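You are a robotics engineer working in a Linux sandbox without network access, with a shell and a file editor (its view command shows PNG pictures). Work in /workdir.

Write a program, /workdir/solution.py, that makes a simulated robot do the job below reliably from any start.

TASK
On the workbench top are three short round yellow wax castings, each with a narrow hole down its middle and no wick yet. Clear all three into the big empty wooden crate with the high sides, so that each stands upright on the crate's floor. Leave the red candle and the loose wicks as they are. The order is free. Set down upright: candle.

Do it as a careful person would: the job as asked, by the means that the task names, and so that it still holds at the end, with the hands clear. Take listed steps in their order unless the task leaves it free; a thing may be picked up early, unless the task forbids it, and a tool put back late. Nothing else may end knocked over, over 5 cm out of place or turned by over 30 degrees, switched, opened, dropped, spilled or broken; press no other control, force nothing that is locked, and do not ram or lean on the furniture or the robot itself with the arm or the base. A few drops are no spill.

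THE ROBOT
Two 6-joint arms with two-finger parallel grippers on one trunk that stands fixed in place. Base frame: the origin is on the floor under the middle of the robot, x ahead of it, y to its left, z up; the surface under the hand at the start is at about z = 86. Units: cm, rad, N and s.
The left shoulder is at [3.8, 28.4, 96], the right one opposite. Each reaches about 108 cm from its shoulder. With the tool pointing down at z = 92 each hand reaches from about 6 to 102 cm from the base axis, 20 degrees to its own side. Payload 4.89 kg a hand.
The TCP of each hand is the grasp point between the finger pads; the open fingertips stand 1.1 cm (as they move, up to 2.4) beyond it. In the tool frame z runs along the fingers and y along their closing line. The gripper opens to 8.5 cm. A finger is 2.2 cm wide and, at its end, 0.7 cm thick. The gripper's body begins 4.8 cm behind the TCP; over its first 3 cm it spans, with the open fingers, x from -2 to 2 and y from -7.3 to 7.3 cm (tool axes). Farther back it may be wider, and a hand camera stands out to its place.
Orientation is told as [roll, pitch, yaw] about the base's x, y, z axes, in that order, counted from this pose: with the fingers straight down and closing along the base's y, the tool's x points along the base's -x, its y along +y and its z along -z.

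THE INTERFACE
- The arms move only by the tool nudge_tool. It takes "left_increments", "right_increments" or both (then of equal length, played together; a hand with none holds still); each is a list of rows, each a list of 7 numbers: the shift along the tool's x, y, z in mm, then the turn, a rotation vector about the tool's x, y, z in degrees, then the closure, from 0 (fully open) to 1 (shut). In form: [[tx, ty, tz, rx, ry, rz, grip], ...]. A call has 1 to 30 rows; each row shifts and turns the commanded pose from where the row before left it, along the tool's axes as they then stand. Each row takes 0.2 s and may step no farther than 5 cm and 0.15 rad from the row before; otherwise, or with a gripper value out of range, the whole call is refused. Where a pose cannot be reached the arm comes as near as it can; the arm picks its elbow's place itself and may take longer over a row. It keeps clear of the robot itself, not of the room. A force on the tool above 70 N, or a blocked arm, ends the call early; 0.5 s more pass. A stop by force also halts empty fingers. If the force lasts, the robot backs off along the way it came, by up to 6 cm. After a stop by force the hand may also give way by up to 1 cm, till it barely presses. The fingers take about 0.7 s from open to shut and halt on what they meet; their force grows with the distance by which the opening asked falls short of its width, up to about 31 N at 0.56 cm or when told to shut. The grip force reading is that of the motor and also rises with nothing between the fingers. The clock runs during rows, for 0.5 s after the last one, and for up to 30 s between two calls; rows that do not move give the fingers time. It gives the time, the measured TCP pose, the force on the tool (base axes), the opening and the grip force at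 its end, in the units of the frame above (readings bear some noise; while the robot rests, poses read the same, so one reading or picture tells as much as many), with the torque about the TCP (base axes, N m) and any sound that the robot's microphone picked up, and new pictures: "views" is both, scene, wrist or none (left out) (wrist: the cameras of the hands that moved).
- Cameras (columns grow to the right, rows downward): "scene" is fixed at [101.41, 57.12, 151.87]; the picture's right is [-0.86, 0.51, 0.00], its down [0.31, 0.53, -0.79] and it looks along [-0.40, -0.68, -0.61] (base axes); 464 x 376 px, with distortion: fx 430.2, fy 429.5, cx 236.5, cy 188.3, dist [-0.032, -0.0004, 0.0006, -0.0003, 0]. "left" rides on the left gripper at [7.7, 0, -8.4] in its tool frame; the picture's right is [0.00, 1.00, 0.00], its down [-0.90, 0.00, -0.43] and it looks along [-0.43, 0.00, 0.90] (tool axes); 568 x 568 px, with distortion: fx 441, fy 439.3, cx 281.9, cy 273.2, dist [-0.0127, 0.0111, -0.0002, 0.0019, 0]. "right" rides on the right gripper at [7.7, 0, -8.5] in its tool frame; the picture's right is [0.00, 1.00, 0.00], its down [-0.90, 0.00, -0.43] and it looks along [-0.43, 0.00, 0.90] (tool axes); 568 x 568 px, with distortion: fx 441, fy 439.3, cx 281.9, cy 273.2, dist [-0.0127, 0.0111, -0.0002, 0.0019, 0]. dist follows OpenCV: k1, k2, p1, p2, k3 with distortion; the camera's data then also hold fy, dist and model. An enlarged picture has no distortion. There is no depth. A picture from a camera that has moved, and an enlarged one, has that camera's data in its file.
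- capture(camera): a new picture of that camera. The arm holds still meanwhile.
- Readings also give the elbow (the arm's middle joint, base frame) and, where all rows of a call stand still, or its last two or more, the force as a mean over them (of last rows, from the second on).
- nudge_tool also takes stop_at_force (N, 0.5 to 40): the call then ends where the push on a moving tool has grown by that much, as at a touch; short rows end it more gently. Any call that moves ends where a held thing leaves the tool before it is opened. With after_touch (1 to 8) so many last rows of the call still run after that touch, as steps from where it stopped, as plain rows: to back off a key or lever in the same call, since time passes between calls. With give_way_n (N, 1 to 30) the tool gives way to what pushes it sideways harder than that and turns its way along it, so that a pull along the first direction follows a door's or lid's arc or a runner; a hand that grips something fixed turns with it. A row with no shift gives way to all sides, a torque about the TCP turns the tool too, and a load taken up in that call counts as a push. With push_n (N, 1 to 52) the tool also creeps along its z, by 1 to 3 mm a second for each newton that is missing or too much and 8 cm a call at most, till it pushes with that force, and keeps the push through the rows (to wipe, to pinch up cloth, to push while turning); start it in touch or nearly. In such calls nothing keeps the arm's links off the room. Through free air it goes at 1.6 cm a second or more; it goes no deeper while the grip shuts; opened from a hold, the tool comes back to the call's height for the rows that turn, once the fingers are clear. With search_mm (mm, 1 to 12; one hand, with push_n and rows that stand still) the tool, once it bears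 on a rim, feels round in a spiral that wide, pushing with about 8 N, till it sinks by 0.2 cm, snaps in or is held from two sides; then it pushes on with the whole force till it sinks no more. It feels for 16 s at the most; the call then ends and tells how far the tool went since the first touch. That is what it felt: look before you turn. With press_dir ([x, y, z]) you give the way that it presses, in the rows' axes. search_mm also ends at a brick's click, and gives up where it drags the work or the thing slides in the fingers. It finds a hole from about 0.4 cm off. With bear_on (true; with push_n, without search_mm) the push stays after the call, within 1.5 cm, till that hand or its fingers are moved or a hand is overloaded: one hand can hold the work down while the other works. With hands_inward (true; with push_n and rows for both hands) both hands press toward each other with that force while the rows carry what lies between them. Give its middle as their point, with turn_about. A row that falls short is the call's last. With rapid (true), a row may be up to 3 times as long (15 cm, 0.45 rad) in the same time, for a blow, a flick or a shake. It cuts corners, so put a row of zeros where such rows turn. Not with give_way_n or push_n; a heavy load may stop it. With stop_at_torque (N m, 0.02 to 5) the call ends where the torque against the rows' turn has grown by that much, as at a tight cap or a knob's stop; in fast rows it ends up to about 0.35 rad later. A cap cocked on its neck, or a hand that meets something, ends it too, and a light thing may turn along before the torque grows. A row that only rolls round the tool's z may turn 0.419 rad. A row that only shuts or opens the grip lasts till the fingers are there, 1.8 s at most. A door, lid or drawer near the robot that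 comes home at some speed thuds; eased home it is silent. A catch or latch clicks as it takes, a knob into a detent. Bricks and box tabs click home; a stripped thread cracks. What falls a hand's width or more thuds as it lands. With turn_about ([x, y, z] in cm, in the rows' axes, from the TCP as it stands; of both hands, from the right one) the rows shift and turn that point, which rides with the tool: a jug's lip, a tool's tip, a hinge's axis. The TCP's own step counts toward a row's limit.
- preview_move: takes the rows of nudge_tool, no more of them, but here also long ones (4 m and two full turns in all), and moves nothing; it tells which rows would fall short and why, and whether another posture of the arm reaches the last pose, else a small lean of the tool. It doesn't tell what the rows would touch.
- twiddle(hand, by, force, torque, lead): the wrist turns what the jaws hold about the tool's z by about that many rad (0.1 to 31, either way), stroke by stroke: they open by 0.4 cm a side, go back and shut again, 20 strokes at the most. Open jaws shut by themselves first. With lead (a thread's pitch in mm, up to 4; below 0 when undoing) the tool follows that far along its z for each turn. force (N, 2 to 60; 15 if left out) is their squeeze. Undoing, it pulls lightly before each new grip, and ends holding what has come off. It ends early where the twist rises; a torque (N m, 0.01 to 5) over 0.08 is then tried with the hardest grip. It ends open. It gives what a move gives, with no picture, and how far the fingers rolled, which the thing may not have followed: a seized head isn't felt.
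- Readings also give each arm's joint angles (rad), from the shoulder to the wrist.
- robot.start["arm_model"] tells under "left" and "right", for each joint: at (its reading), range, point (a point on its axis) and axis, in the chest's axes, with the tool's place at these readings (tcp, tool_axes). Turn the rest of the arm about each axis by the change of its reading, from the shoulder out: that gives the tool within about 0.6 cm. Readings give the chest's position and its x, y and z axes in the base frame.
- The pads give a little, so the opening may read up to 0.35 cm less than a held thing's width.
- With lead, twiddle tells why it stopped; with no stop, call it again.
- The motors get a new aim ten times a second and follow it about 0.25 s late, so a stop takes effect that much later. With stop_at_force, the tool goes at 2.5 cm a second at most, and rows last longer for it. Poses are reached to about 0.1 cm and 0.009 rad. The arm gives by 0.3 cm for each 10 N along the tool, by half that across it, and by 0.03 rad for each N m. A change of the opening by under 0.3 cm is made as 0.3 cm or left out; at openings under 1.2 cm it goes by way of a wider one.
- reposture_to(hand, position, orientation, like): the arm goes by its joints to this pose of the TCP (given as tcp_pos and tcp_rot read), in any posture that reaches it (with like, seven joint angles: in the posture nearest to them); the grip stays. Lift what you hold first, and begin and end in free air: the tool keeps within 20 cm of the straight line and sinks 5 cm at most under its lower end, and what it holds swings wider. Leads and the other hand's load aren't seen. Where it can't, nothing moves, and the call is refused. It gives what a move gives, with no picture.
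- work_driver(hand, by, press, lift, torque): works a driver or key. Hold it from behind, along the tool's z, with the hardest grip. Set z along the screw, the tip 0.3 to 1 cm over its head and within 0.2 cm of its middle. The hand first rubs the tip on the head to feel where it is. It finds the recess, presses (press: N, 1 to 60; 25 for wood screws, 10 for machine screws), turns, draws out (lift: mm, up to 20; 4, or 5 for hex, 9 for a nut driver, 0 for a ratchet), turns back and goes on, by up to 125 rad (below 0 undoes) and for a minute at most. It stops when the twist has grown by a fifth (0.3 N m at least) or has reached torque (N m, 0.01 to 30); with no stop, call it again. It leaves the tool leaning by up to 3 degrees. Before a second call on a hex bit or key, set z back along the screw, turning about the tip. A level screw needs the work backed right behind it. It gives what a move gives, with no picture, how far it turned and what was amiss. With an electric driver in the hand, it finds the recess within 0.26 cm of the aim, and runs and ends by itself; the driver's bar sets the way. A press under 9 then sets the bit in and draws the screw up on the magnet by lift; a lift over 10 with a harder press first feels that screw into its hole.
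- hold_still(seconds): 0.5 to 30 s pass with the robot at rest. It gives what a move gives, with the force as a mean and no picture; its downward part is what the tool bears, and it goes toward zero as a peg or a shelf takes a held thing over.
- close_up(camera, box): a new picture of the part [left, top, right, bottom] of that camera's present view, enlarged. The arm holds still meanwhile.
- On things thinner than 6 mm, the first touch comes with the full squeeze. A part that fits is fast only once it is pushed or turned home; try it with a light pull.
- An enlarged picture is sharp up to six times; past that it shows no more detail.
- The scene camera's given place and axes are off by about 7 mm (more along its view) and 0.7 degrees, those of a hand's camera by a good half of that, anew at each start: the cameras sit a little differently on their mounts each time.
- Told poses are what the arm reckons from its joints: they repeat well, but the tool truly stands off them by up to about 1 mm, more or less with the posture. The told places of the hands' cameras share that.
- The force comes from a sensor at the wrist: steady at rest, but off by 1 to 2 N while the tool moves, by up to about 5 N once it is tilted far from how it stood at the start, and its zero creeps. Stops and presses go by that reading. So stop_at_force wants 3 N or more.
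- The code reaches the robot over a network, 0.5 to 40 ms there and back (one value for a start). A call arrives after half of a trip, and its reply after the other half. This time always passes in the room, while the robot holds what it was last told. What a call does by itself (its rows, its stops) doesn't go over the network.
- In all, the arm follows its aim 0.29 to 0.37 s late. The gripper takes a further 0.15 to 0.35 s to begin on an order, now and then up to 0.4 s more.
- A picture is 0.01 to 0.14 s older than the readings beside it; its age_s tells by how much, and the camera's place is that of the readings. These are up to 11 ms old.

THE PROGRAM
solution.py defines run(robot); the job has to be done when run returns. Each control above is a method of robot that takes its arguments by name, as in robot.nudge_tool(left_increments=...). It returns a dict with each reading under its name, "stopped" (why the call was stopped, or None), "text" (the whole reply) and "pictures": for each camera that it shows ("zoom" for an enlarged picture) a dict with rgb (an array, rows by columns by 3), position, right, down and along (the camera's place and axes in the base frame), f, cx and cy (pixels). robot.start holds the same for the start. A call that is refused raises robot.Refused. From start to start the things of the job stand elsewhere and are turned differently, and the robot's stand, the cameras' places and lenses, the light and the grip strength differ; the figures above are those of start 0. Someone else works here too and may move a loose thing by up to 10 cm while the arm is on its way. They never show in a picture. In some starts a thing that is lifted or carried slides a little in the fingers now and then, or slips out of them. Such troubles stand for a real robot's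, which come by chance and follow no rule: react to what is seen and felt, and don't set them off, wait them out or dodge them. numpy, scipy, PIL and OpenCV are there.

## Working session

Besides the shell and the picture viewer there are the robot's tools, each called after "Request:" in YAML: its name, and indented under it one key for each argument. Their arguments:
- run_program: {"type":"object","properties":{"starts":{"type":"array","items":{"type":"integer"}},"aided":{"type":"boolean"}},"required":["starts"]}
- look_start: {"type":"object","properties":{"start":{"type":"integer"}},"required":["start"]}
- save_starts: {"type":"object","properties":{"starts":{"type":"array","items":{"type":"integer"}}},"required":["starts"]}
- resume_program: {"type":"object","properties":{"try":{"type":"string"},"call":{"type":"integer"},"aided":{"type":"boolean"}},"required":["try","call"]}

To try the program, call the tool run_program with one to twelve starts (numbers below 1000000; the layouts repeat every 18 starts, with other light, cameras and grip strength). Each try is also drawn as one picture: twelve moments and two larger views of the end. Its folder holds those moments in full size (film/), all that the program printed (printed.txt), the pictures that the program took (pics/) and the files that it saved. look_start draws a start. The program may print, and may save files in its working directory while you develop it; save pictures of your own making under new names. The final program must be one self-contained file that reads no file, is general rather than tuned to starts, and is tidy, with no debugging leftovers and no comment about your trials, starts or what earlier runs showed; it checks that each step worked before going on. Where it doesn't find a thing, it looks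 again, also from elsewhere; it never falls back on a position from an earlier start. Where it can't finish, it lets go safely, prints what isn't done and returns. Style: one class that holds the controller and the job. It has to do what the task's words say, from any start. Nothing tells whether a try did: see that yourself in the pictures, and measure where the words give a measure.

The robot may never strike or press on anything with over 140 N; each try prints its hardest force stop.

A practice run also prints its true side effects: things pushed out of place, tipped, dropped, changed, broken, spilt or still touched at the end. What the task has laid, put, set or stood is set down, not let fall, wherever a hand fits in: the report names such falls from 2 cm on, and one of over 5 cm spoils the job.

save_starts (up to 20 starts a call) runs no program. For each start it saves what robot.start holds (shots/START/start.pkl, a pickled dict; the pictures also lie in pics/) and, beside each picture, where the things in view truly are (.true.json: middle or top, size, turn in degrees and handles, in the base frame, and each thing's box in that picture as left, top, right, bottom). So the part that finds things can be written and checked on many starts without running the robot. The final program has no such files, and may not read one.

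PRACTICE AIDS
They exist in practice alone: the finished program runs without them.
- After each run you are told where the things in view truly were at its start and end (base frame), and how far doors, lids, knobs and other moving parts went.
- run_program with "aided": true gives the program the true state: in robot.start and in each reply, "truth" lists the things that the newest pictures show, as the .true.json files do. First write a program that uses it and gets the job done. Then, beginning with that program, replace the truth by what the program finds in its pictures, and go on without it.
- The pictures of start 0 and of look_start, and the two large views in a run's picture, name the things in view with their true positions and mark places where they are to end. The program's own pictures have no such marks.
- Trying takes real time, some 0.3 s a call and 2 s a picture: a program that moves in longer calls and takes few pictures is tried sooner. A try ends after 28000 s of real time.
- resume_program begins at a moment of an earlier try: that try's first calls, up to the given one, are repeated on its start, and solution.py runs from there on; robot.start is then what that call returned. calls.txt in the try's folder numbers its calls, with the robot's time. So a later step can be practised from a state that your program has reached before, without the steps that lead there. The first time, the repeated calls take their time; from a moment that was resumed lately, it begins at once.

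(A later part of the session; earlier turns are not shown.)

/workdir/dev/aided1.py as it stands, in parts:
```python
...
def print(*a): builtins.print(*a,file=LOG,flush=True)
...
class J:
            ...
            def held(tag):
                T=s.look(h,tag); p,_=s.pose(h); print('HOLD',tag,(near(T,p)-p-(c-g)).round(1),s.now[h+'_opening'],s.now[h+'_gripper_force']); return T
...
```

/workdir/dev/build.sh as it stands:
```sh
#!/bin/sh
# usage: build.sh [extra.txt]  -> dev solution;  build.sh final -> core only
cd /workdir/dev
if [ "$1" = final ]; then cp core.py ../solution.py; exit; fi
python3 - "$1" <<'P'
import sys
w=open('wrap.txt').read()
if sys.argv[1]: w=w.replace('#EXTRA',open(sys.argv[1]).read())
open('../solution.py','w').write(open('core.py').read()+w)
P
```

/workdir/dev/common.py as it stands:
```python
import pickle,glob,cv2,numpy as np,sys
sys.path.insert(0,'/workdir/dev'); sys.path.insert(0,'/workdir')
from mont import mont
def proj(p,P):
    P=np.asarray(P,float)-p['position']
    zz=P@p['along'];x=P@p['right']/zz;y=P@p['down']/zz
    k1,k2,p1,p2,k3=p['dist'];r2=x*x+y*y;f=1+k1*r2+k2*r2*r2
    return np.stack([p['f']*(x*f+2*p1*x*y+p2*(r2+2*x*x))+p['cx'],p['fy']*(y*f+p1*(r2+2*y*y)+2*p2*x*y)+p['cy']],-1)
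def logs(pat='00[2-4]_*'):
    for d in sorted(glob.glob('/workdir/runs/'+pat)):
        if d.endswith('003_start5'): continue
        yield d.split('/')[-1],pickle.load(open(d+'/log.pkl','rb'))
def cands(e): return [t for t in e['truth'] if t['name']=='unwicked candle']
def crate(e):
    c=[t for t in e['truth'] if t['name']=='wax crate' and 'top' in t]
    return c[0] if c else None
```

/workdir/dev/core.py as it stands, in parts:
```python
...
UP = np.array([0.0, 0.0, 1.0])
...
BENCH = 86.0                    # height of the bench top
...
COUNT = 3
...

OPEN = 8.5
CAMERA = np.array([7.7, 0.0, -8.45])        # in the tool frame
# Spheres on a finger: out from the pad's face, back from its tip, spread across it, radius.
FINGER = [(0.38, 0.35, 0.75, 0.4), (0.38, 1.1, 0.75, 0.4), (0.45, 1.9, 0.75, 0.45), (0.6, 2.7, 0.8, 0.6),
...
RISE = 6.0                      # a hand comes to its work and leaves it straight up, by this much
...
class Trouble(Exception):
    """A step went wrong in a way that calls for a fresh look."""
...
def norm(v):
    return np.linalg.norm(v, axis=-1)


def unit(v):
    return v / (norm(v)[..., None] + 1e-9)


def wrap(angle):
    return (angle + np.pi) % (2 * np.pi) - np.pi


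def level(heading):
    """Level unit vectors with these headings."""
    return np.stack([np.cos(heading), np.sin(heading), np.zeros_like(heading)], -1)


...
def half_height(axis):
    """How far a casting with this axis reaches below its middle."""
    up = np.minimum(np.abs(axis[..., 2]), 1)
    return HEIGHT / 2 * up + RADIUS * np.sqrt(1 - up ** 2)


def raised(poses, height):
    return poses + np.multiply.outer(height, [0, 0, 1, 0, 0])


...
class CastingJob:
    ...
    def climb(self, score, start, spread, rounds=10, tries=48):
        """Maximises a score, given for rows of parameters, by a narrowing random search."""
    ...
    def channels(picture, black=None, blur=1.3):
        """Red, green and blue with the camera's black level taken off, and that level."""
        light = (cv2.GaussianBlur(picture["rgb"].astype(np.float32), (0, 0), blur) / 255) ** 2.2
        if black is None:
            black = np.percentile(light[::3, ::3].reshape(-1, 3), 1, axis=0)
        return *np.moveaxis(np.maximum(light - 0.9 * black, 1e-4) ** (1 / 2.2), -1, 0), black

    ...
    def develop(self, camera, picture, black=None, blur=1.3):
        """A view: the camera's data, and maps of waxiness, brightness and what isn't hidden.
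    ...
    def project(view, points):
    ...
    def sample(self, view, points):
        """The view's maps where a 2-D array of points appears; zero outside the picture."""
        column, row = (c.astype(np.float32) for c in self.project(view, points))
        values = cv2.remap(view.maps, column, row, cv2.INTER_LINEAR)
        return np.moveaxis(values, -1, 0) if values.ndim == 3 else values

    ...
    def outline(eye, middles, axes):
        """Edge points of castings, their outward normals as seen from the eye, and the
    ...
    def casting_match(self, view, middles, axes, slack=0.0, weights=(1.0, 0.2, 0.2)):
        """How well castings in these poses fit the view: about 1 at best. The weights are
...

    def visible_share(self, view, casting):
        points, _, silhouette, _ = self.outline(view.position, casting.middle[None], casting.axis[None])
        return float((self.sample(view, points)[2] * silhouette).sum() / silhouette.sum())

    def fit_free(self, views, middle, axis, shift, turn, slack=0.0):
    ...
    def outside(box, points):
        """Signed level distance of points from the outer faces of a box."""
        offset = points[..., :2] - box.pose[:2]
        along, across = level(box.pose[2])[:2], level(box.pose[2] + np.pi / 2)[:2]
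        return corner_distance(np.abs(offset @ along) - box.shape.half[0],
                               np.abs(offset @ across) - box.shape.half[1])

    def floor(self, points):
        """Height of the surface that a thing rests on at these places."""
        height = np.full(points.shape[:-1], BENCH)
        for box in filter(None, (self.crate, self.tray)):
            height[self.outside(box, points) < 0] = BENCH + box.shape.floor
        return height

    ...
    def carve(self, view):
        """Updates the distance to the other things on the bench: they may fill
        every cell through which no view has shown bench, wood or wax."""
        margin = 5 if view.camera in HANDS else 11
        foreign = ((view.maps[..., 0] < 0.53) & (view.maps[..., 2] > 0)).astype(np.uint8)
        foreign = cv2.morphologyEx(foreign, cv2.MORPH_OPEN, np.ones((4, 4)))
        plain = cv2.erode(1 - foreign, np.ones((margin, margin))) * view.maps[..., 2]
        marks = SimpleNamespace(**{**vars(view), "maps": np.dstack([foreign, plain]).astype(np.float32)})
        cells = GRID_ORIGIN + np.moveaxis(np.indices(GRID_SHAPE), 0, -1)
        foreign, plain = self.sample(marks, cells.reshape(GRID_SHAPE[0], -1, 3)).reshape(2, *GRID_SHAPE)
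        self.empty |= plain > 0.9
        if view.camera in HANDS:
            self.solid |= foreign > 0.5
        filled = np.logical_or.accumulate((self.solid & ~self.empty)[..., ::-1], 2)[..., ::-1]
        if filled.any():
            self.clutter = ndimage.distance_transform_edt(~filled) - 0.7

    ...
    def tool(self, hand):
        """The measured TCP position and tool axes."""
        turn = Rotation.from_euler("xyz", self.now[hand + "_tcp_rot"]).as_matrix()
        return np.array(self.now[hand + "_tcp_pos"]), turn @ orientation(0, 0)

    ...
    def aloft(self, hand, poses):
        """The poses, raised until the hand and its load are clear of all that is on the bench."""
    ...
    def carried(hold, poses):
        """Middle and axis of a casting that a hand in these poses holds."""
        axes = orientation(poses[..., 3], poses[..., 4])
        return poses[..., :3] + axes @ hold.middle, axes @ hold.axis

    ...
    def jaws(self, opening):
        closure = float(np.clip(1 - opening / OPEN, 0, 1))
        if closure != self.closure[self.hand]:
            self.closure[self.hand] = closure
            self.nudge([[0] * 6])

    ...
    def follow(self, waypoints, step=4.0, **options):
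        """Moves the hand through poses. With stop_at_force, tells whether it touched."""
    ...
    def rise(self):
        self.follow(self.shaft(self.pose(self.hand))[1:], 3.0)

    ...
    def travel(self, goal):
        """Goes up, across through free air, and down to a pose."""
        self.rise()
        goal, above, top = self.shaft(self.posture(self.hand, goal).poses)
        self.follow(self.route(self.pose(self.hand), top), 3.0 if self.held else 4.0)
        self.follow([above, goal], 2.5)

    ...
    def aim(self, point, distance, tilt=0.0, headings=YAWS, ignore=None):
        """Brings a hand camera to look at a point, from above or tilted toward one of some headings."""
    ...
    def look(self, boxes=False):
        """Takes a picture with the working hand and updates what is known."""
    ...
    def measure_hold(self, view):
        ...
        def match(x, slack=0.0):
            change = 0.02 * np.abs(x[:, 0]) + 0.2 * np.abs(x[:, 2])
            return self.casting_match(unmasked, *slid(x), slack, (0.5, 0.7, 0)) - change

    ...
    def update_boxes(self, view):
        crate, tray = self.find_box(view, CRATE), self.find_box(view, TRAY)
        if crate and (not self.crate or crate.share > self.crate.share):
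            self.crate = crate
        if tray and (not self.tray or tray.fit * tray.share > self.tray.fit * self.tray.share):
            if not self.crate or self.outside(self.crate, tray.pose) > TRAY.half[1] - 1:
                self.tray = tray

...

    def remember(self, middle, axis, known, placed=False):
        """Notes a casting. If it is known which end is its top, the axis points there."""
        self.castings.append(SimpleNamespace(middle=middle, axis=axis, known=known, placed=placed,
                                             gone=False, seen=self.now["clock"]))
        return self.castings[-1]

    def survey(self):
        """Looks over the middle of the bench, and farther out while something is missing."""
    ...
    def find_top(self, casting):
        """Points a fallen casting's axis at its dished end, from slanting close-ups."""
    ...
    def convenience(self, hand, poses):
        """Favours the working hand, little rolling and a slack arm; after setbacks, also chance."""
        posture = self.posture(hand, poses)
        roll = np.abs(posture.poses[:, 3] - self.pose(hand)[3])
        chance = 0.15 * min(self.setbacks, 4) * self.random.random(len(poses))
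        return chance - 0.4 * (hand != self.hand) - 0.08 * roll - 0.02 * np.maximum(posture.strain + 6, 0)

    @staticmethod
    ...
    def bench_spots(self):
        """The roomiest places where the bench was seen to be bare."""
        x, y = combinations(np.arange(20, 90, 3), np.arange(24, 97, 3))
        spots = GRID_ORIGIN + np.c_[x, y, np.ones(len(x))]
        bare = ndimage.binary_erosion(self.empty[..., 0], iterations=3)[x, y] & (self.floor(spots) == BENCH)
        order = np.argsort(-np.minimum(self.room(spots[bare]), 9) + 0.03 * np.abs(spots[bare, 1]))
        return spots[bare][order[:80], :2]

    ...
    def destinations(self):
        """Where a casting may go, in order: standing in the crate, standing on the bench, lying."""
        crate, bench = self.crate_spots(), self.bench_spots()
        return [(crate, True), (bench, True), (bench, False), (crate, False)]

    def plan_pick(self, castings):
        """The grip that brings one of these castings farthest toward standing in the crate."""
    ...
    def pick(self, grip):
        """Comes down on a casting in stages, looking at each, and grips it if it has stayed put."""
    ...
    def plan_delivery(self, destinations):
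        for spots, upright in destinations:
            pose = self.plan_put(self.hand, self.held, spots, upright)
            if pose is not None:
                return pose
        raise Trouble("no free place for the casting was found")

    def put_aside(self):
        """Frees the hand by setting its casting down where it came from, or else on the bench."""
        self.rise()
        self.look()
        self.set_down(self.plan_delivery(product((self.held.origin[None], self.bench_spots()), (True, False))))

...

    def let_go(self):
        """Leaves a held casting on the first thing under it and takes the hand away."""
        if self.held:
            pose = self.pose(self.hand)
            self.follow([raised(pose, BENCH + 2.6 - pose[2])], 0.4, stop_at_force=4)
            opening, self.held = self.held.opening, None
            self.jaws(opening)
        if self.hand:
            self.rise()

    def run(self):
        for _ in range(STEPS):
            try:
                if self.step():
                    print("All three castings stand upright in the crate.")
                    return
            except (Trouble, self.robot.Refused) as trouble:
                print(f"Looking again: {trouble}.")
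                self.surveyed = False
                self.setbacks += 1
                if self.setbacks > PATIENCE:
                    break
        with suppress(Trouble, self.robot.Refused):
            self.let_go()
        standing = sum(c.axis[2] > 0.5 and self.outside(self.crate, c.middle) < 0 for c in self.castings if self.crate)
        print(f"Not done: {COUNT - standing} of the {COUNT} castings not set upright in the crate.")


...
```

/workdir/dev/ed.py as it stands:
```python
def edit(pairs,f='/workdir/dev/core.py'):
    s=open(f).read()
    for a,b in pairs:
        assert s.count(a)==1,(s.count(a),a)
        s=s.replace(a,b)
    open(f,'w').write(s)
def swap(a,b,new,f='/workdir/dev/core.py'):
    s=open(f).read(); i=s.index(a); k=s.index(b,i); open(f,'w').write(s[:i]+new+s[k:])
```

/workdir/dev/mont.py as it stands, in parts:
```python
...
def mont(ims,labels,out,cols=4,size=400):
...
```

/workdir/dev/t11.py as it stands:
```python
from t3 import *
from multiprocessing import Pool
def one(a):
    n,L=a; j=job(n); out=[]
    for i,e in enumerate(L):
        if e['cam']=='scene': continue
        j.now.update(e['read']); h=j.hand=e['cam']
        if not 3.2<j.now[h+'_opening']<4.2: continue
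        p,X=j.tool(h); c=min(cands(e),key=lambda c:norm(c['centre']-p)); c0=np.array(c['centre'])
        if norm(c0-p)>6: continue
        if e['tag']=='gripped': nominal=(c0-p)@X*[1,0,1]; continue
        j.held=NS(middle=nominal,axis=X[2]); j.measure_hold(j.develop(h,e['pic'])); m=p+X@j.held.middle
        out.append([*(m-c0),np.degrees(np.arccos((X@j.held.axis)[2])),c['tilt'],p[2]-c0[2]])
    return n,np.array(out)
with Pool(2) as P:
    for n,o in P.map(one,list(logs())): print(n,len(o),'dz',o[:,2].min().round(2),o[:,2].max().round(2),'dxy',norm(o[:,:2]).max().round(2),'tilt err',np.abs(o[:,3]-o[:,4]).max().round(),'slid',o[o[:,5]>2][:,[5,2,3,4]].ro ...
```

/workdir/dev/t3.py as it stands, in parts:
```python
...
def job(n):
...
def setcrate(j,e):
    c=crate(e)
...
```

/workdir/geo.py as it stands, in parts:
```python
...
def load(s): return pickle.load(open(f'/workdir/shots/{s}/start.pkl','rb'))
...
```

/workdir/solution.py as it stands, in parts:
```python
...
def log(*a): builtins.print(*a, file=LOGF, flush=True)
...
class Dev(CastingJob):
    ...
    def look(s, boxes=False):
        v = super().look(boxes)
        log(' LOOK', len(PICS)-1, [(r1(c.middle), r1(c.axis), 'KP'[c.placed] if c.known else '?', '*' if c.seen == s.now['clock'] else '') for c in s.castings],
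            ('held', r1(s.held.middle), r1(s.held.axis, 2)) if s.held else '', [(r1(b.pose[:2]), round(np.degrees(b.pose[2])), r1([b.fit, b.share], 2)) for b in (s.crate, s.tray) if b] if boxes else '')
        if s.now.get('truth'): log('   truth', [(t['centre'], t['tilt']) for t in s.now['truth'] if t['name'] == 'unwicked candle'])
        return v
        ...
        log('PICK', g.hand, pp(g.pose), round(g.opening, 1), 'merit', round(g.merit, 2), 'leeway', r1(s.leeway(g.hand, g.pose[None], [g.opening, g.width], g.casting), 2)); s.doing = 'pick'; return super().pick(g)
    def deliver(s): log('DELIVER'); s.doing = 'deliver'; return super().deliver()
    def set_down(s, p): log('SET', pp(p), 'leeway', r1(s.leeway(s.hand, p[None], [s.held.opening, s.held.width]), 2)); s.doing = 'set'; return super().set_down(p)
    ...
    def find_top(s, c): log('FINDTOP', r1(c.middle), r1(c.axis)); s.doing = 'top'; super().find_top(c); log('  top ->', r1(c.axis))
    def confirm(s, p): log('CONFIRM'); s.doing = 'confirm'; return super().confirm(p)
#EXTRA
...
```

```bash
cd /workdir/dev && cat > t13.py <<'E'
from t3 import *
import sys
run=sys.argv[1]; I=[int(x) for x in sys.argv[2].split(',')]
L=pickle.load(open(f'/workdir/runs/{run}/log.pkl','rb')); j=job('start%d'%(int(run.split('start')[1])%18)); ims=[];ims2=[]
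for e in L:
    if crate(e): setcrate(j,e); break
for i in I:
    e=L[i]; j.now.update(e['read']); v=j.develop(e['cam'],e['pic']); im=np.clip(v.rgb*1.4,0,255).astype('u1')
    p=j.crate.pose; c=np.array([[*(p[:2]+a*16*level(p[2])[:2]+b*11*level(p[2]+np.pi/2)[:2]),93] for a,b in((1,1),(1,-1),(-1,-1),(-1,1))])
    for a,b in zip(c,np.roll(c,1,0)):
        for t in np.linspace(0,1,25):
            u,w=j.project(v,a+t*(b-a)); cv2.circle(im,(int(u),int(w)),2,(0,255,0),-1)
    ims.append(im); ims2.append((np.clip((v.maps[...,0]-.5)*2.5,0,1)*255*(.5+.5*v.maps[...,2])).astype('u1'))
mont(ims+ims2,I+I,'/workdir/m.png',len(I),380)
E
python3 t13.py 008_start5 8,15,39,3
```

```text
(no output)
```

View /workdir/m.png

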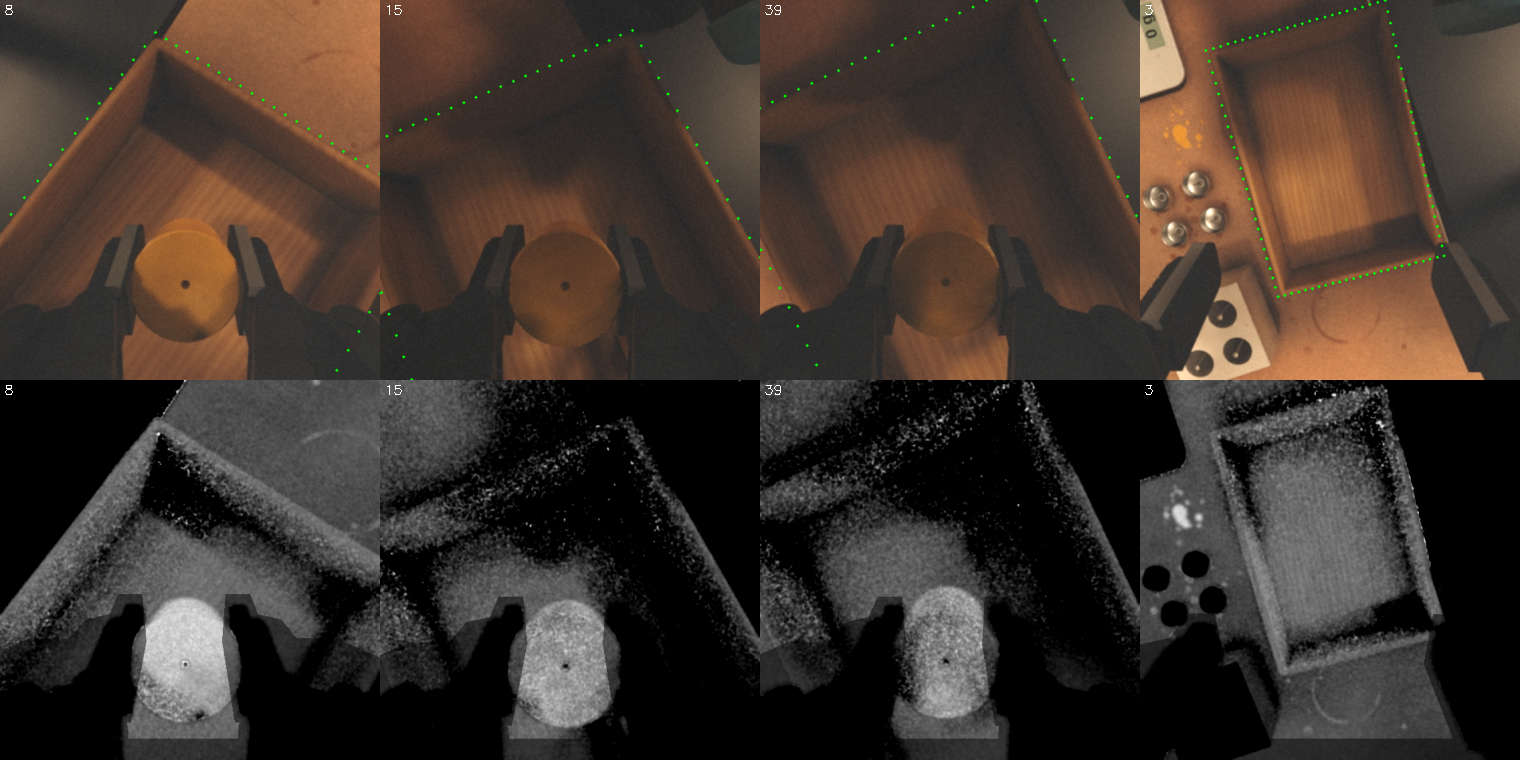

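```bash
cd /workdir/dev && cat > t14.py <<'E'
from t3 import *
L=pickle.load(open('/workdir/runs/008_start5/log.pkl','rb')); j=job('start5'); print(j.tints)
e=L[15]; p=e['pic']; r,g,b,bl=j.channels(p); print('black',(bl**(1/2.2)*255).round())
k=568/380
for name,(x,y) in dict(wall=(220,90),wall2=(120,110),floor=(120,200),floordark=(250,190),benchdark=(170,15),bench=(50,40),wax=(190,270),waxflank=(190,228),finger=(60,340),robot=(330,30),ground=(360,110)).items():
    x,y=int(x*k),int(y*k); s=np.s_[y-4:y+5,x-4:x+5]
    raw=p['rgb'][s].reshape(-1,3).mean(0)
    print(name.ljust(10),raw.round(),'raw g/r %.2f b/r %.2f'%(raw[1]/raw[0],raw[2]/raw[0]),' red %.2f g/r %.2f b/r %.2f'%(r[s].mean(),j.tints['left'][0]*np.median((g/r)[s]),j.tints['left'][1]*np.median((b/r)[s])))
for i in range(0,40,3):
    e=L[i]; print(i,(j.channels(e['pic'])[3]**(1/2.2)*255).round(), e['pic']['rgb'].reshape(-1,3).mean(0).round())
E
python3 t14.py
```

```text
{'scene': (np.float32(1.0252882), np.float32(1.0209979)), 'right': (np.float32(1.0593243), np.float32(1.0967454)), 'left': (np.float32(1.0207219), np.float32(1.016467))}
black [27. 27. 27.]
wall       [30. 29. 28.] raw g/r 0.94 b/r 0.92  red 0.07 g/r 0.79 b/r 0.73
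wall2      [38. 31. 28.] raw g/r 0.82 b/r 0.74  red 0.11 g/r 0.66 b/r 0.43
floor      [71. 46. 34.] raw g/r 0.65 b/r 0.48  red 0.26 g/r 0.60 b/r 0.36
floordark  [41. 34. 30.] raw g/r 0.83 b/r 0.73  red 0.13 g/r 0.71 b/r 0.52
benchdark  [41. 33. 30.] raw g/r 0.81 b/r 0.73  red 0.13 g/r 0.69 b/r 0.50
bench      [75. 47. 35.] raw g/r 0.62 b/r 0.47  red 0.28 g/r 0.58 b/r 0.36
wax        [65. 43. 29.] raw g/r 0.66 b/r 0.45  red 0.24 g/r 0.60 b/r 0.26
waxflank   [79. 48. 32.] raw g/r 0.61 b/r 0.40  red 0.30 g/r 0.57 b/r 0.28
finger     [30. 29. 29.] raw g/r 0.98 b/r 0.97  red 0.06 g/r 0.95 b/r 0.97
robot      [33. 34. 32.] raw g/r 1.03 b/r 0.97  red 0.09 g/r 1.11 b/r 0.96
ground     [71. 61. 52.] raw g/r 0.86 b/r 0.73  red 0.26 g/r 0.86 b/r 0.70
0 [27. 26. 25.] [82. 57. 41.]
3 [35. 34. 32.] [81. 60. 46.]
6 [32. 31. 30.] [78. 54. 39.]
9 [30. 30. 29.] [55. 42. 34.]
12 [34. 33. 32.] [92. 62. 44.]
15 [27. 27. 27.] [47. 37. 32.]
18 [35. 34. 32.] [101.  69.  46.]
21 [33. 33. 31.] [105.  71.  47.]
24 [30. 29. 28.] [83. 56. 39.]
27 [27. 27. 27.] [46. 37. 32.]
30 [32. 31. 30.] [90. 61. 42.]
33 [35. 34. 33.] [107.  74.  50.]
36 [33. 32. 30.] [96. 65. 44.]
39 [31. 30. 29.] [51. 40. 34.]
```

```bash
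cd /workdir/dev && cp core.py core_008.py && python3 - <<'E'
from ed import *
edit([
('''        return float((self.sample(view, points)[2] * silhouette).sum() / silhouette.sum())
''','''        _, brightness, shown = self.sample(view, points)
        return float((shown * (brightness > DARK) * silhouette).sum() / silhouette.sum())
'''),
('''    def visible_share(self, view, casting):
''','''    def visible_share(self, view, casting):
        """How much of a casting's outline is in the picture, unhidden and lit."""
'''),
('''OPEN = 8.5
''','''OPEN = 8.5
DARK = np.log(0.16)             # under this brightness a picture shows no colour
'''),
('''        filled = np.logical_or.accumulate((self.solid & ~self.empty)[..., ::-1], 2)[..., ::-1]
''','''        filled = np.logical_or.accumulate((self.solid & ~self.empty)[..., ::-1], 2)[..., ::-1]
        filled &= ~self.in_crate(cells)
'''),
('''    def floor(self, points):
''','''    def in_crate(self, points):
        return self.outside(self.crate, points) < 0 if self.crate else np.zeros(points.shape[:-1], bool)

    def floor(self, points):
'''),
('''0.02 * np.abs(x[:, 0]) + 0.2 * np.abs(x[:, 2])''','''0.02 * np.abs(x[:, 0]) + 0.35 * np.abs(x[:, 2])'''),
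('''        if crate and (not self.crate or crate.share > self.crate.share):
            self.crate = crate
''','''        if crate and (not self.crate or crate.share > self.crate.share
                      or norm(crate.pose[:2] - self.crate.pose[:2]) > 2):
            self.crate = crate
'''),
('''        """Favours the working hand, little rolling and a slack arm; after setbacks, also chance."""
        posture = self.posture(hand, poses)
        roll = np.abs(posture.poses[:, 3] - self.pose(hand)[3])
        chance = 0.15 * min(self.setbacks, 4) * self.random.random(len(poses))
        return chance - 0.4 * (hand != self.hand) - 0.08 * roll - 0.02 * np.maximum(posture.strain + 6, 0)
''','''        """Favours the working hand, little motion and a slack arm; after setbacks, also chance."""
        posture = self.posture(hand, poses)
        move = posture.poses - self.pose(hand)
        effort = 0.4 * (hand != self.hand) + 0.08 * np.abs(move[:, 3]) + 0.04 * np.minimum(norm(move[:, :2]), 6)
        chance = 0.15 * min(self.setbacks, 4) * (not self.held) * self.random.random(len(poses))
        return chance - effort - 0.02 * np.maximum(posture.strain + 6, 0)
'''),
])
swap('    def put_aside(self):','    def let_go','''    def take_to(self, destinations):
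        """Carries the held casting to the first destination with room, looks, and sets it down."""
        self.travel(self.aloft(self.hand, self.plan_delivery(destinations)))
        self.look()
        pose = self.plan_delivery(destinations)
        self.travel(self.aloft(self.hand, pose))
        self.set_down(pose)

    def deliver(self, grip):
        """Lifts the held casting and takes it to its place, or back if it has slid to the fingertips."""
        self.rise()
        self.look()
        middle, _ = self.carried(self.held, grip.pose)
        if grip.pose[2] - middle[2] > 3.3 and self.regrips < 3:
            self.regrips += 1
            self.set_down(raised(grip.pose, grip.casting.middle[2] - middle[2]))
        else:
            self.take_to(self.destinations())

    def set_down(self, pose):
        """Lowers the held casting from above this pose until it bears, lets go, and looks whether it stays."""
        pose = self.posture(self.hand, pose).poses
        for _ in range(3):
            heights = np.minimum([RISE, 1.5, -3.5], self.pose(self.hand)[2] - pose[2])
            touched = self.follow(raised(pose, heights), np.array([0.5, 0.5, 0.3]), stop_at_force=4)
            self.look()
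            middle, axis = self.carried(self.held, self.pose(self.hand))
            if touched and middle[2] - half_height(axis) - self.floor(middle[None])[0] < 1.2:
                break
        else:
            raise Trouble("the casting did not come to rest on the floor")
        opening, self.held = self.held.opening, None
        self.jaws(opening)
        axis = np.sign(axis[2]) * UP if abs(axis[2]) > 0.5 else unit(axis * [1, 1, 0])
        middle[2] = self.floor(middle[None])[0] + half_height(axis)
        casting = self.remember(middle, axis, known=True, handled=True)
        self.rise()
        self.look()
        if casting.gone:
            self.upset = True
            raise Trouble("the casting did not stay as it was set down")
        if self.cleared(casting):
            self.setbacks = self.regrips = 0

    def cleared(self, casting):
        """Whether a casting has been set down upright in the crate."""
        return bool(casting.handled and casting.axis[2] > 0.5 and self.in_crate(casting.middle))

    def step(self):
        """Does the next thing that needs doing; tells whether the job is done."""
        loose = [casting for casting in self.castings if not self.cleared(casting)]
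        if self.held:
            self.take_to(list(product((self.held.origin[None], self.bench_spots()), (True, False))))
        elif not self.surveyed:
            self.survey()
        elif len(self.castings) - len(loose) >= COUNT:
            return self.confirm()
        elif not loose:
            raise Trouble("a casting is missing")
        elif any(not casting.known for casting in loose):
            self.find_top(next(casting for casting in loose if not casting.known))
        else:
            grip = self.plan_pick(loose)
            if not grip:
                raise Trouble("no safe grip was found")
            self.pick(grip)
            if self.held:
                self.deliver(grip)
        return False

    def confirm(self):
        """Makes sure from above, with the hands clear, that all castings stand in the crate."""
        began = self.now["clock"]
        targets = [(np.array([*self.crate.pose[:2], BENCH]), 44)]
        for point, distance in targets + [(c.middle, 32) for c in self.castings if self.cleared(c)]:
            if self.aim(point, distance):
                self.look(boxes=True)
            if sum(self.cleared(c) and c.seen > began for c in self.castings) >= COUNT:
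                return True
        raise Trouble("not all castings were seen standing in the crate")

''')
edit([
('''    def remember(self, middle, axis, known, placed=False):''','''    def remember(self, middle, axis, known, handled=False):'''),
('''known=known, placed=placed,''','''known=known, handled=handled,'''),
('''        standing = sum(c.axis[2] > 0.5 and self.outside(self.crate, c.middle) < 0 for c in self.castings if self.crate)
        print(f"Not done: {COUNT - standing} of the {COUNT} castings not set upright in the crate.")
''','''        cleared = sum(map(self.cleared, self.castings))
        print(f"Not done: {cleared} of the {COUNT} castings were set upright in the crate, "
              "and the job could not be finished and confirmed.")
'''),
])
edit([("'KP'[c.placed]","'KP'[s.cleared(c)]"),
("def deliver(s): log('DELIVER'); s.doing = 'deliver'; return super().deliver()","def deliver(s, g): log('DELIVER'); s.doing = 'deliver'; return super().deliver(g)"),
("def confirm(s, p): log('CONFIRM'); s.doing = 'confirm'; return super().confirm(p)","def confirm(s): log('CONFIRM'); s.doing = 'confirm'; return super().confirm()")],'/workdir/dev/wrap.txt')
E
./build.sh; python3 t11.py; cat > lg.sh <<'E'
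#!/bin/sh
# brief log
grep "^PICK\|^SET\|^PRINT\|FINDTOP\|DEPTH\|top ->\|^END\|^SURVEY\|Trace\|Error\|^DROP" /workdir/runs/$1/log.txt | cut -c1-150
E
chmod +x lg.sh; cat > fit.py <<'E'
# fit / lit statistics of true castings over a run's pictures
from t3 import *
import sys
for d in sorted(glob.glob('/workdir/runs/'+sys.argv[1])):
    L=pickle.load(open(d+'/log.pkl','rb')); j=job('start%d'%(int(d.split('start')[-1])%18)); out=[]
    for i,e in enumerate(L):
        if not e['truth'] or e['pic']['rgb'].shape[0]!=568 or 'dist' not in e['pic']: continue
        j.now.update(e['read']); v=j.develop(e['cam'],e['pic'])
        for t in cands(e):
            c=NS(middle=np.array(t['centre']),axis=UP)
            if t['tilt']>5 or c.middle[2]>89.2 or norm(c.middle-j.tool(e['cam'])[0])<4: continue
            P,_,s,_=j.outline(v.position,c.middle[None],UP[None]); geo=(j.sample(v,P)[2]*s).sum()/s.sum()
            if geo>.9:
                x,f=j.climb(lambda x:j.casting_match(v,x,np.tile(UP,(len(x),1)),.05),c.middle,[.3,.3,0],7,32); out.append((round(f,2),round(j.visible_share(v,c),2),i))
    print(d[-12:],len(out),sorted(out)[:5],sorted(o[1] for o in out)[:4])
E
python3 fit.py '008_*'
```

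```text
002_start0 7 dz -0.04 2.4 dxy 0.2 tilt err 2.0 slid [[3.8, 2.4, 1.3, 0.0], [4.7, 0.0, 0.8, 2.0], [4.0, 0.1, 1.5, 0.0]]
003_start1 15 dz -0.04 0.27 dxy 0.32 tilt err 8.0 slid []
003_start2 15 dz -0.11 0.24 dxy 0.13 tilt err 4.0 slid []
003_start3 15 dz -0.06 0.19 dxy 0.17 tilt err 6.0 slid []
003_start4 15 dz -0.05 0.17 dxy 0.2 tilt err 7.0 slid []
003_start6 7 dz -0.21 0.09 dxy 0.13 tilt err 4.0 slid [[4.6, -0.2, 0.2, 2.0], [4.6, 0.0, 4.8, 1.0]]
004_start0 12 dz -0.24 0.22 dxy 0.36 tilt err 3.0 slid []
004_start10 12 dz -0.14 0.21 dxy 0.12 tilt err 5.0 slid []
004_start12 12 dz -0.49 -0.06 dxy 0.28 tilt err 6.0 slid [[2.2, -0.1, 4.1, 4.0], [2.2, -0.4, 6.2, 5.0], [2.3, -0.1, 4.1, 4.0]]
004_start15 12 dz -0.31 0.85 dxy 0.36 tilt err 5.0 slid [[2.3, 0.8, 0.9, 6.0], [2.4, 0.1, 5.1, 5.0]]
004_start6 12 dz -0.02 0.32 dxy 0.25 tilt err 5.0 slid [[2.5, 0.2, 4.1, 1.0], [2.8, 0.2, 0.1, 1.0], [2.8, 0.3, 0.0, 1.0]]
004_start7 12 dz -0.11 0.39 dxy 0.16 tilt err 3.0 slid []
004_start8 12 dz 0.05 0.37 dxy 0.09 tilt err 3.0 slid []
004_start9 12 dz -0.11 0.16 dxy 0.14 tilt err 1.0 slid []
s/008_start0 30 [(0.4, 0.89, 29), (0.65, 1.0, 19), (0.66, 1.0, 12), (0.74, 1.0, 17), (0.78, 1.0, 32)] [0.89, 0.94, 1.0, 1.0]
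/008_start16 57 [(0.35, 1.0, 66), (0.64, 0.79, 24), (0.66, 1.0, 42), (0.72, 1.0, 42), (0.73, 1.0, 52)] [0.79, 0.92, 0.95, 1.0]
s/008_start5 58 [(0.5, 0.94, 6), (0.66, 1.0, 56), (0.67, 0.94, 5), (0.68, 1.0, 4), (0.76, 1.0, 36)] [0.83, 0.83, 0.87, 0.89]
s/008_start8 27 [(0.73, 1.0, 9), (0.78, 1.0, 24), (0.79, 1.0, 2), (0.85, 1.0, 14), (0.86, 1.0, 5)] [1.0, 1.0, 1.0, 1.0]
```

Request:
run_program:
  starts: [5,17,1,2]
  aided: true

```text
start 5: the program ran to its end; ended at 105 s after 67 calls; force stops 0; side effects: none; picture: runs/009_start5/film.png
truly, at the start (base frame, cm): unwicked candle middle [81.8, 3.0, 89.0], turned -90.0 degrees; wax crate top [32.2, -14.6, 86.3], turned -95.0 degrees; unwicked candle middle [81.4, -2.6, 89.0], turned -59.0 degrees; unwicked candle middle [82.5, -11.8, 89.0], turned 3.0 degrees; kitchen scale middle [58.0, -40.0, 86.9], turned -93.0 degrees; wicked tealight cup middle [58.1, -17.3, 87.3], turned -90.0 degrees; nail middle [52.7, 5.8, 90.2], turned -90.0 degrees; long gas lighter middle [79.5, -25.0, 87.0], turned -90.0 degrees; lighter trigger middle [77.8, -25.0, 88.4], slid to -0.0 (shut 0.0, open 0.5); wicked tealight cup middle [51.9, -17.3, 87.3], turned -90.0 degrees; nail middle [52.7, 0.2, 90.2], turned -90.0 degrees; nail middle [58.3, 5.8, 90.2], turned -90.0 degrees; kitchen scale tare button middle [49.1, -45.1, 87.9], slid to -0.0 (shut 0.0, open 0.2); silicone candle mould middle [55.5, 3.0, 89.4], turned -90.0 degrees; nail middle [58.3, 0.2, 90.2], turned -90.0 degrees; wicked tealight cup middle [57.7, -11.5, 87.3], turned -90.0 degrees
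truly, at the end (base frame, cm): unwicked candle middle [29.1, -20.3, 89.0], turned 58.0 degrees; wax crate top [32.2, -14.6, 86.3], turned -95.0 degrees; unwicked candle middle [30.7, -8.3, 89.0], turned 20.0 degrees; unwicked candle middle [34.5, -16.0, 89.0], turned 22.0 degrees; wax crate middle [32.2, -14.6, 89.5], turned -95.0 degrees; kitchen scale middle [58.0, -40.0, 86.9], turned -93.0 degrees; candle dish middle [83.0, -42.0, 86.8], turned -90.0 degrees; kitchen scale tare button middle [49.1, -45.1, 87.9], slid to -0.0 (shut 0.0, open 0.2); nail middle [52.7, 0.2, 90.2], turned -90.0 degrees; lighter trigger middle [77.8, -25.0, 88.4], slid to -0.0 (shut 0.0, open 0.5); wicked tealight cup middle [51.5, -11.5, 87.3], turned -90.0 degrees; long gas lighter middle [79.5, -25.0, 87.0], turned -90.0 degrees; candle snuffer middle [84.7, -31.5, 87.7], turned -90.0 degrees; wicked tealight cup middle [51.9, -17.3, 87.3], turned -90.0 degrees; nail middle [52.7, 5.8, 90.2], turned -90.0 degrees; second mould cavity middle [52.7, 0.2, 87.1], slid to -0.0 (shut 0.0, open 0.0)
truly, parts that move: lighter trigger slides from 0 (shut) to 5 (open) mm: -0 at the start, -0 to -0 on the way, -0 at the end; kitchen scale tare button slides from 0 (shut) to 2 (open) mm: -0 at the start, -0 to -0 on the way, -0 at the end; first mould cavity slides from 0 (shut) to 0 (open) mm: -0 at the start, -0 to -0 on the way, -0 at the end; second mould cavity slides from 0 (shut) to 0 (open) mm: -0 at the start, -0 to -0 on the way, -0 at the end; third mould cavity slides from 0 (shut) to 0 (open) mm: -0 at the start, -0 to -0 on the way, -0 at the end; fourth mould cavity slides from 0 (shut) to 0 (open) mm: -0 at the start, -0 to -0 on the way, -0 at the end
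All three castings stand upright in the crate.

start 17: the program ran to its end; ended at 119 s after 76 calls; force stops 0; side effects: none; picture: runs/009_start17/film.png
truly, at the start (base frame, cm): unwicked candle middle [86.8, 18.0, 89.0], turned -90.0 degrees; wax crate top [35.9, 14.5, 86.3], turned -84.0 degrees; unwicked candle middle [86.4, 12.4, 89.0], turned -59.0 degrees; unwicked candle middle [86.0, 6.8, 89.0], turned -28.0 degrees; enamel saucepan middle [65.6, 64.5, 90.4], turned 52.0 degrees; probe thermometer middle [72.5, 47.8, 86.6], turned 167.0 degrees; battery cap middle [77.1, 43.2, 87.0], turned 167.0 degrees; red candle middle [85.0, 30.0, 89.2], turned -90.0 degrees; wicked tealight cup middle [56.9, -2.3, 87.3], turned -90.0 degrees; silicone candle mould middle [60.5, 18.0, 89.4], turned -90.0 degrees; kitchen scale tare button middle [54.1, -30.0, 87.9], slid to -0.0 (shut 0.0, open 0.2); wicked tealight cup middle [56.5, 3.5, 87.3], turned -90.0 degrees; wicked tealight cup middle [63.1, -2.3, 87.3], turned -90.0 degrees; nail middle [63.3, 15.2, 90.2], turned -90.0 degrees; kitchen scale middle [63.0, -25.0, 86.9], turned -93.0 degrees; wicked tealight cup middle [62.7, 3.5, 87.3], turned -90.0 degrees
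truly, at the end (base frame, cm): unwicked candle middle [39.8, 15.0, 89.0], turned -173.0 degrees; wax crate top [35.9, 14.5, 86.3], turned -84.0 degrees; unwicked candle middle [34.4, 10.2, 89.0], turned -68.0 degrees; unwicked candle middle [33.2, 20.1, 89.0], turned -83.0 degrees; wax crate middle [35.9, 14.5, 89.5], turned -84.0 degrees; nail middle [57.7, 15.2, 90.2], turned -90.0 degrees; nail middle [57.7, 20.8, 90.2], turned -90.0 degrees; kitchen scale tare button middle [54.1, -30.0, 87.9], slid to -0.0 (shut 0.0, open 0.2); silicone candle mould middle [60.5, 18.0, 89.4], turned -90.0 degrees; kitchen scale middle [63.0, -25.0, 86.9], turned -93.0 degrees; second mould cavity middle [57.7, 15.2, 87.1], slid to -0.0 (shut 0.0, open 0.0); nail middle [63.3, 15.2, 90.2], turned -90.0 degrees; first mould cavity middle [57.7, 20.8, 87.1], slid to -0.0 (shut 0.0, open 0.0); nail middle [63.3, 20.8, 90.2], turned -90.0 degrees; wicked tealight cup middle [56.5, 3.5, 87.3], turned -90.0 degrees; wicked tealight cup middle [56.9, -2.3, 87.3], turned -90.0 degrees
truly, parts that move: kitchen scale tare button slides from 0 (shut) to 2 (open) mm: -0 at the start, -0 to -0 on the way, -0 at the end; lighter trigger slides from 0 (shut) to 5 (open) mm: -0 at the start, -0 to -0 on the way, -0 at the end; fourth mould cavity slides from 0 (shut) to 0 (open) mm: -0 at the start, -0 to -0 on the way, -0 at the end; second mould cavity slides from 0 (shut) to 0 (open) mm: -0 at the start, -0 to -0 on the way, -0 at the end; third mould cavity slides from 0 (shut) to 0 (open) mm: -0 at the start, -0 to -0 on the way, -0 at the end; first mould cavity slides from 0 (shut) to 0 (open) mm: -0 at the start, -0 to -0 on the way, -0 at the end; thermometer on-off key slides from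 0 (shut) to 1 (open) mm: -0 at the start, -0 to -0 on the way, -0 at the end; dial turns from 0 (shut) to 355 (open) degrees: 0 at the start, 0 to 0 on the way, 0 at the end
All three castings stand upright in the crate.

start 1: the program ran to its end; ended at 107 s after 70 calls; force stops 0; side effects: none; picture: runs/009_start1/film.png
truly, at the start (base frame, cm): unwicked candle middle [86.8, 3.0, 89.0], turned -90.0 degrees; wax crate top [41.0, -9.0, 86.3], turned -91.0 degrees; unwicked candle middle [86.4, -2.6, 89.0], turned -59.0 degrees; unwicked candle middle [85.4, -11.0, 89.0], turned 179.0 degrees; nail middle [63.3, 5.8, 90.2], turned -90.0 degrees; nail middle [57.7, 5.8, 90.2], turned -90.0 degrees; battery cap middle [77.1, 28.2, 87.0], turned 167.0 degrees; third mould cavity middle [63.3, 5.8, 87.1], slid to -0.0 (shut 0.0, open 0.0); silicone candle mould middle [60.5, 3.0, 89.4], turned -90.0 degrees; first mould cavity middle [57.7, 5.8, 87.1], slid to -0.0 (shut 0.0, open 0.0); nail middle [63.3, 0.2, 90.2], turned -90.0 degrees; probe thermometer middle [72.5, 32.8, 86.6], turned 167.0 degrees; nail middle [57.7, 0.2, 90.2], turned -90.0 degrees; kitchen scale middle [63.0, -40.0, 86.9], turned -93.0 degrees; kitchen scale tare button middle [54.1, -45.1, 87.9], slid to -0.0 (shut 0.0, open 0.2); red candle middle [85.0, 15.0, 89.2], turned -90.0 degrees
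truly, at the end (base frame, cm): unwicked candle middle [39.1, 1.7, 89.0], turned -41.0 degrees; wax crate top [41.0, -9.0, 86.3], turned -91.0 degrees; unwicked candle middle [39.0, -6.4, 89.0], turned -10.0 degrees; unwicked candle middle [38.7, -16.8, 89.0], turned 180.0 degrees; enamel saucepan middle [65.6, 49.5, 90.4], turned 52.0 degrees; wax crate middle [41.0, -9.0, 89.5], turned -91.0 degrees; probe thermometer middle [72.5, 32.8, 86.6], turned 167.0 degrees; nail middle [57.7, 0.2, 90.2], turned -90.0 degrees; battery cap middle [77.1, 28.2, 87.0], turned 167.0 degrees; wicked tealight cup middle [56.5, -11.5, 87.3], turned -90.0 degrees; wicked tealight cup middle [56.9, -17.3, 87.3], turned -90.0 degrees; nail middle [57.7, 5.8, 90.2], turned -90.0 degrees; nail middle [63.3, 0.2, 90.2], turned -90.0 degrees; second mould cavity middle [57.7, 0.2, 87.1], slid to -0.0 (shut 0.0, open 0.0); wicked tealight cup middle [62.7, -11.5, 87.3], turned -90.0 degrees; silicone candle mould middle [60.5, 3.0, 89.4], turned -90.0 degrees
truly, parts that move: third mould cavity slides from 0 (shut) to 0 (open) mm: -0 at the start, -0 to -0 on the way, -0 at the end; first mould cavity slides from 0 (shut) to 0 (open) mm: -0 at the start, -0 to -0 on the way, -0 at the end; kitchen scale tare button slides from 0 (shut) to 2 (open) mm: -0 at the start, -0 to -0 on the way, -0 at the end; lighter trigger slides from 0 (shut) to 5 (open) mm: -0 at the start, -0 to -0 on the way, -0 at the end; second mould cavity slides from 0 (shut) to 0 (open) mm: -0 at the start, -0 to -0 on the way, -0 at the end; fourth mould cavity slides from 0 (shut) to 0 (open) mm: -0 at the start, -0 to -0 on the way, -0 at the end
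All three castings stand upright in the crate.

start 2: the program ran to its end; ended at 102 s after 66 calls; force stops 0; side effects: none; picture: runs/009_start2/film.png
truly, at the start (base frame, cm): unwicked candle middle [86.8, 3.0, 89.0], turned -90.0 degrees; wax crate top [36.5, -4.5, 86.3], turned -1.0 degrees; unwicked candle middle [86.4, -2.6, 89.0], turned -59.0 degrees; unwicked candle middle [84.9, -11.6, 89.0], turned 35.0 degrees; kitchen scale middle [63.0, -40.0, 86.9], turned -93.0 degrees; wicked tealight cup middle [63.1, -17.3, 87.3], turned -90.0 degrees; wicked tealight cup middle [56.9, -17.3, 87.3], turned -90.0 degrees; kitchen scale tare button middle [54.1, -45.1, 87.9], slid to -0.0 (shut 0.0, open 0.2); long gas lighter middle [84.5, -25.0, 87.0], turned -90.0 degrees; wicked tealight cup middle [62.7, -11.5, 87.3], turned -90.0 degrees; lighter trigger middle [82.8, -25.0, 88.4], slid to -0.0 (shut 0.0, open 0.5); wicked tealight cup middle [56.5, -11.5, 87.3], turned -90.0 degrees; nail middle [57.7, 5.8, 90.2], turned -90.0 degrees; nail middle [57.7, 0.2, 90.2], turned -90.0 degrees; nail middle [63.3, 0.2, 90.2], turned -90.0 degrees; nail middle [63.3, 5.8, 90.2], turned -90.0 degrees
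truly, at the end (base frame, cm): unwicked candle middle [44.8, -0.6, 89.0], turned -69.0 degrees; wax crate top [36.5, -4.5, 86.3], turned -1.0 degrees; unwicked candle middle [38.6, -6.5, 89.0], turned -69.0 degrees; unwicked candle middle [28.4, -4.6, 89.0], turned -25.0 degrees; wax crate middle [36.5, -4.5, 89.5], turned -1.0 degrees; kitchen scale middle [63.0, -40.0, 86.9], turned -93.0 degrees; kitchen scale tare button middle [54.1, -45.1, 87.9], slid to -0.0 (shut 0.0, open 0.2); nail middle [57.7, 0.2, 90.2], turned -90.0 degrees; candle dish middle [88.0, -42.0, 86.8], turned -90.0 degrees; lighter trigger middle [82.8, -25.0, 88.4], slid to -0.0 (shut 0.0, open 0.5); long gas lighter middle [84.5, -25.0, 87.0], turned -90.0 degrees; wicked tealight cup middle [56.5, -11.5, 87.3], turned -90.0 degrees; nail middle [57.7, 5.8, 90.2], turned -90.0 degrees; wicked tealight cup middle [56.9, -17.3, 87.3], turned -90.0 degrees; second mould cavity middle [57.7, 0.2, 87.1], slid to -0.0 (shut 0.0, open 0.0); candle snuffer middle [89.7, -31.5, 87.7], turned -90.0 degrees
truly, parts that move: kitchen scale tare button slides from 0 (shut) to 2 (open) mm: -0 at the start, -0 to -0 on the way, -0 at the end; lighter trigger slides from 0 (shut) to 5 (open) mm: -0 at the start, -0 to -0 on the way, -0 at the end; first mould cavity slides from 0 (shut) to 0 (open) mm: -0 at the start, -0 to -0 on the way, -0 at the end; second mould cavity slides from 0 (shut) to 0 (open) mm: -0 at the start, -0 to -0 on the way, -0 at the end; fourth mould cavity slides from 0 (shut) to 0 (open) mm: -0 at the start, -0 to -0 on the way, -0 at the end; third mould cavity slides from 0 (shut) to 0 (open) mm: -0 at the start, -0 to -0 on the way, -0 at the end
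All three castings stand upright in the crate.
```

View /workdir/runs/009_start17/film.png

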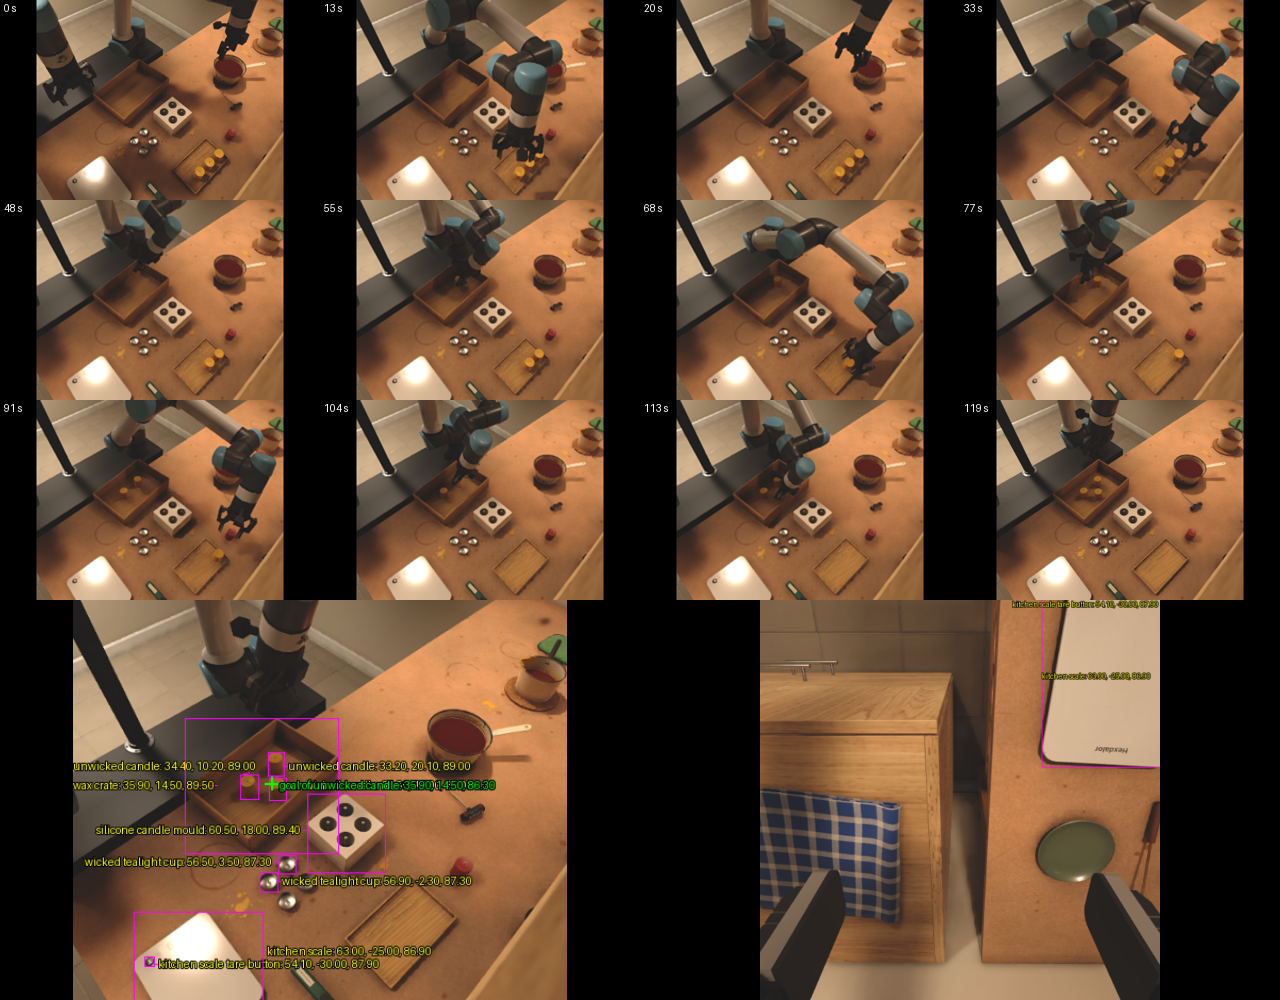

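```bash
cd /workdir/dev && python3 - <<'E'
from t3 import *
ims=[];ims2=[];lab=[]
for r,i in(('008_start0',29),('008_start16',66),('008_start5',6),('008_start16',24)):
    e=pickle.load(open(f'/workdir/runs/{r}/log.pkl','rb'))[i]; j=job(r[4:]); j.now.update(e['read']); v=j.develop(e['cam'],e['pic']); im=np.clip(v.rgb*1.4,0,255).astype('u1')
    for t in cands(e):
        u,w=j.project(v,np.array(t['centre'])); cv2.circle(im,(int(u),int(w)),4,(0,255,0),-1)
    ims.append(im); ims2.append((np.clip((v.maps[...,0]-.5)*2.2,0,1)*255*(.5+.5*v.maps[...,2])).astype('u1')); lab.append(f"{r} {i} {e['tag']}")
mont(ims+ims2,lab*2,'/workdir/m.png',4,360)
E
```

```text
(no output)
```

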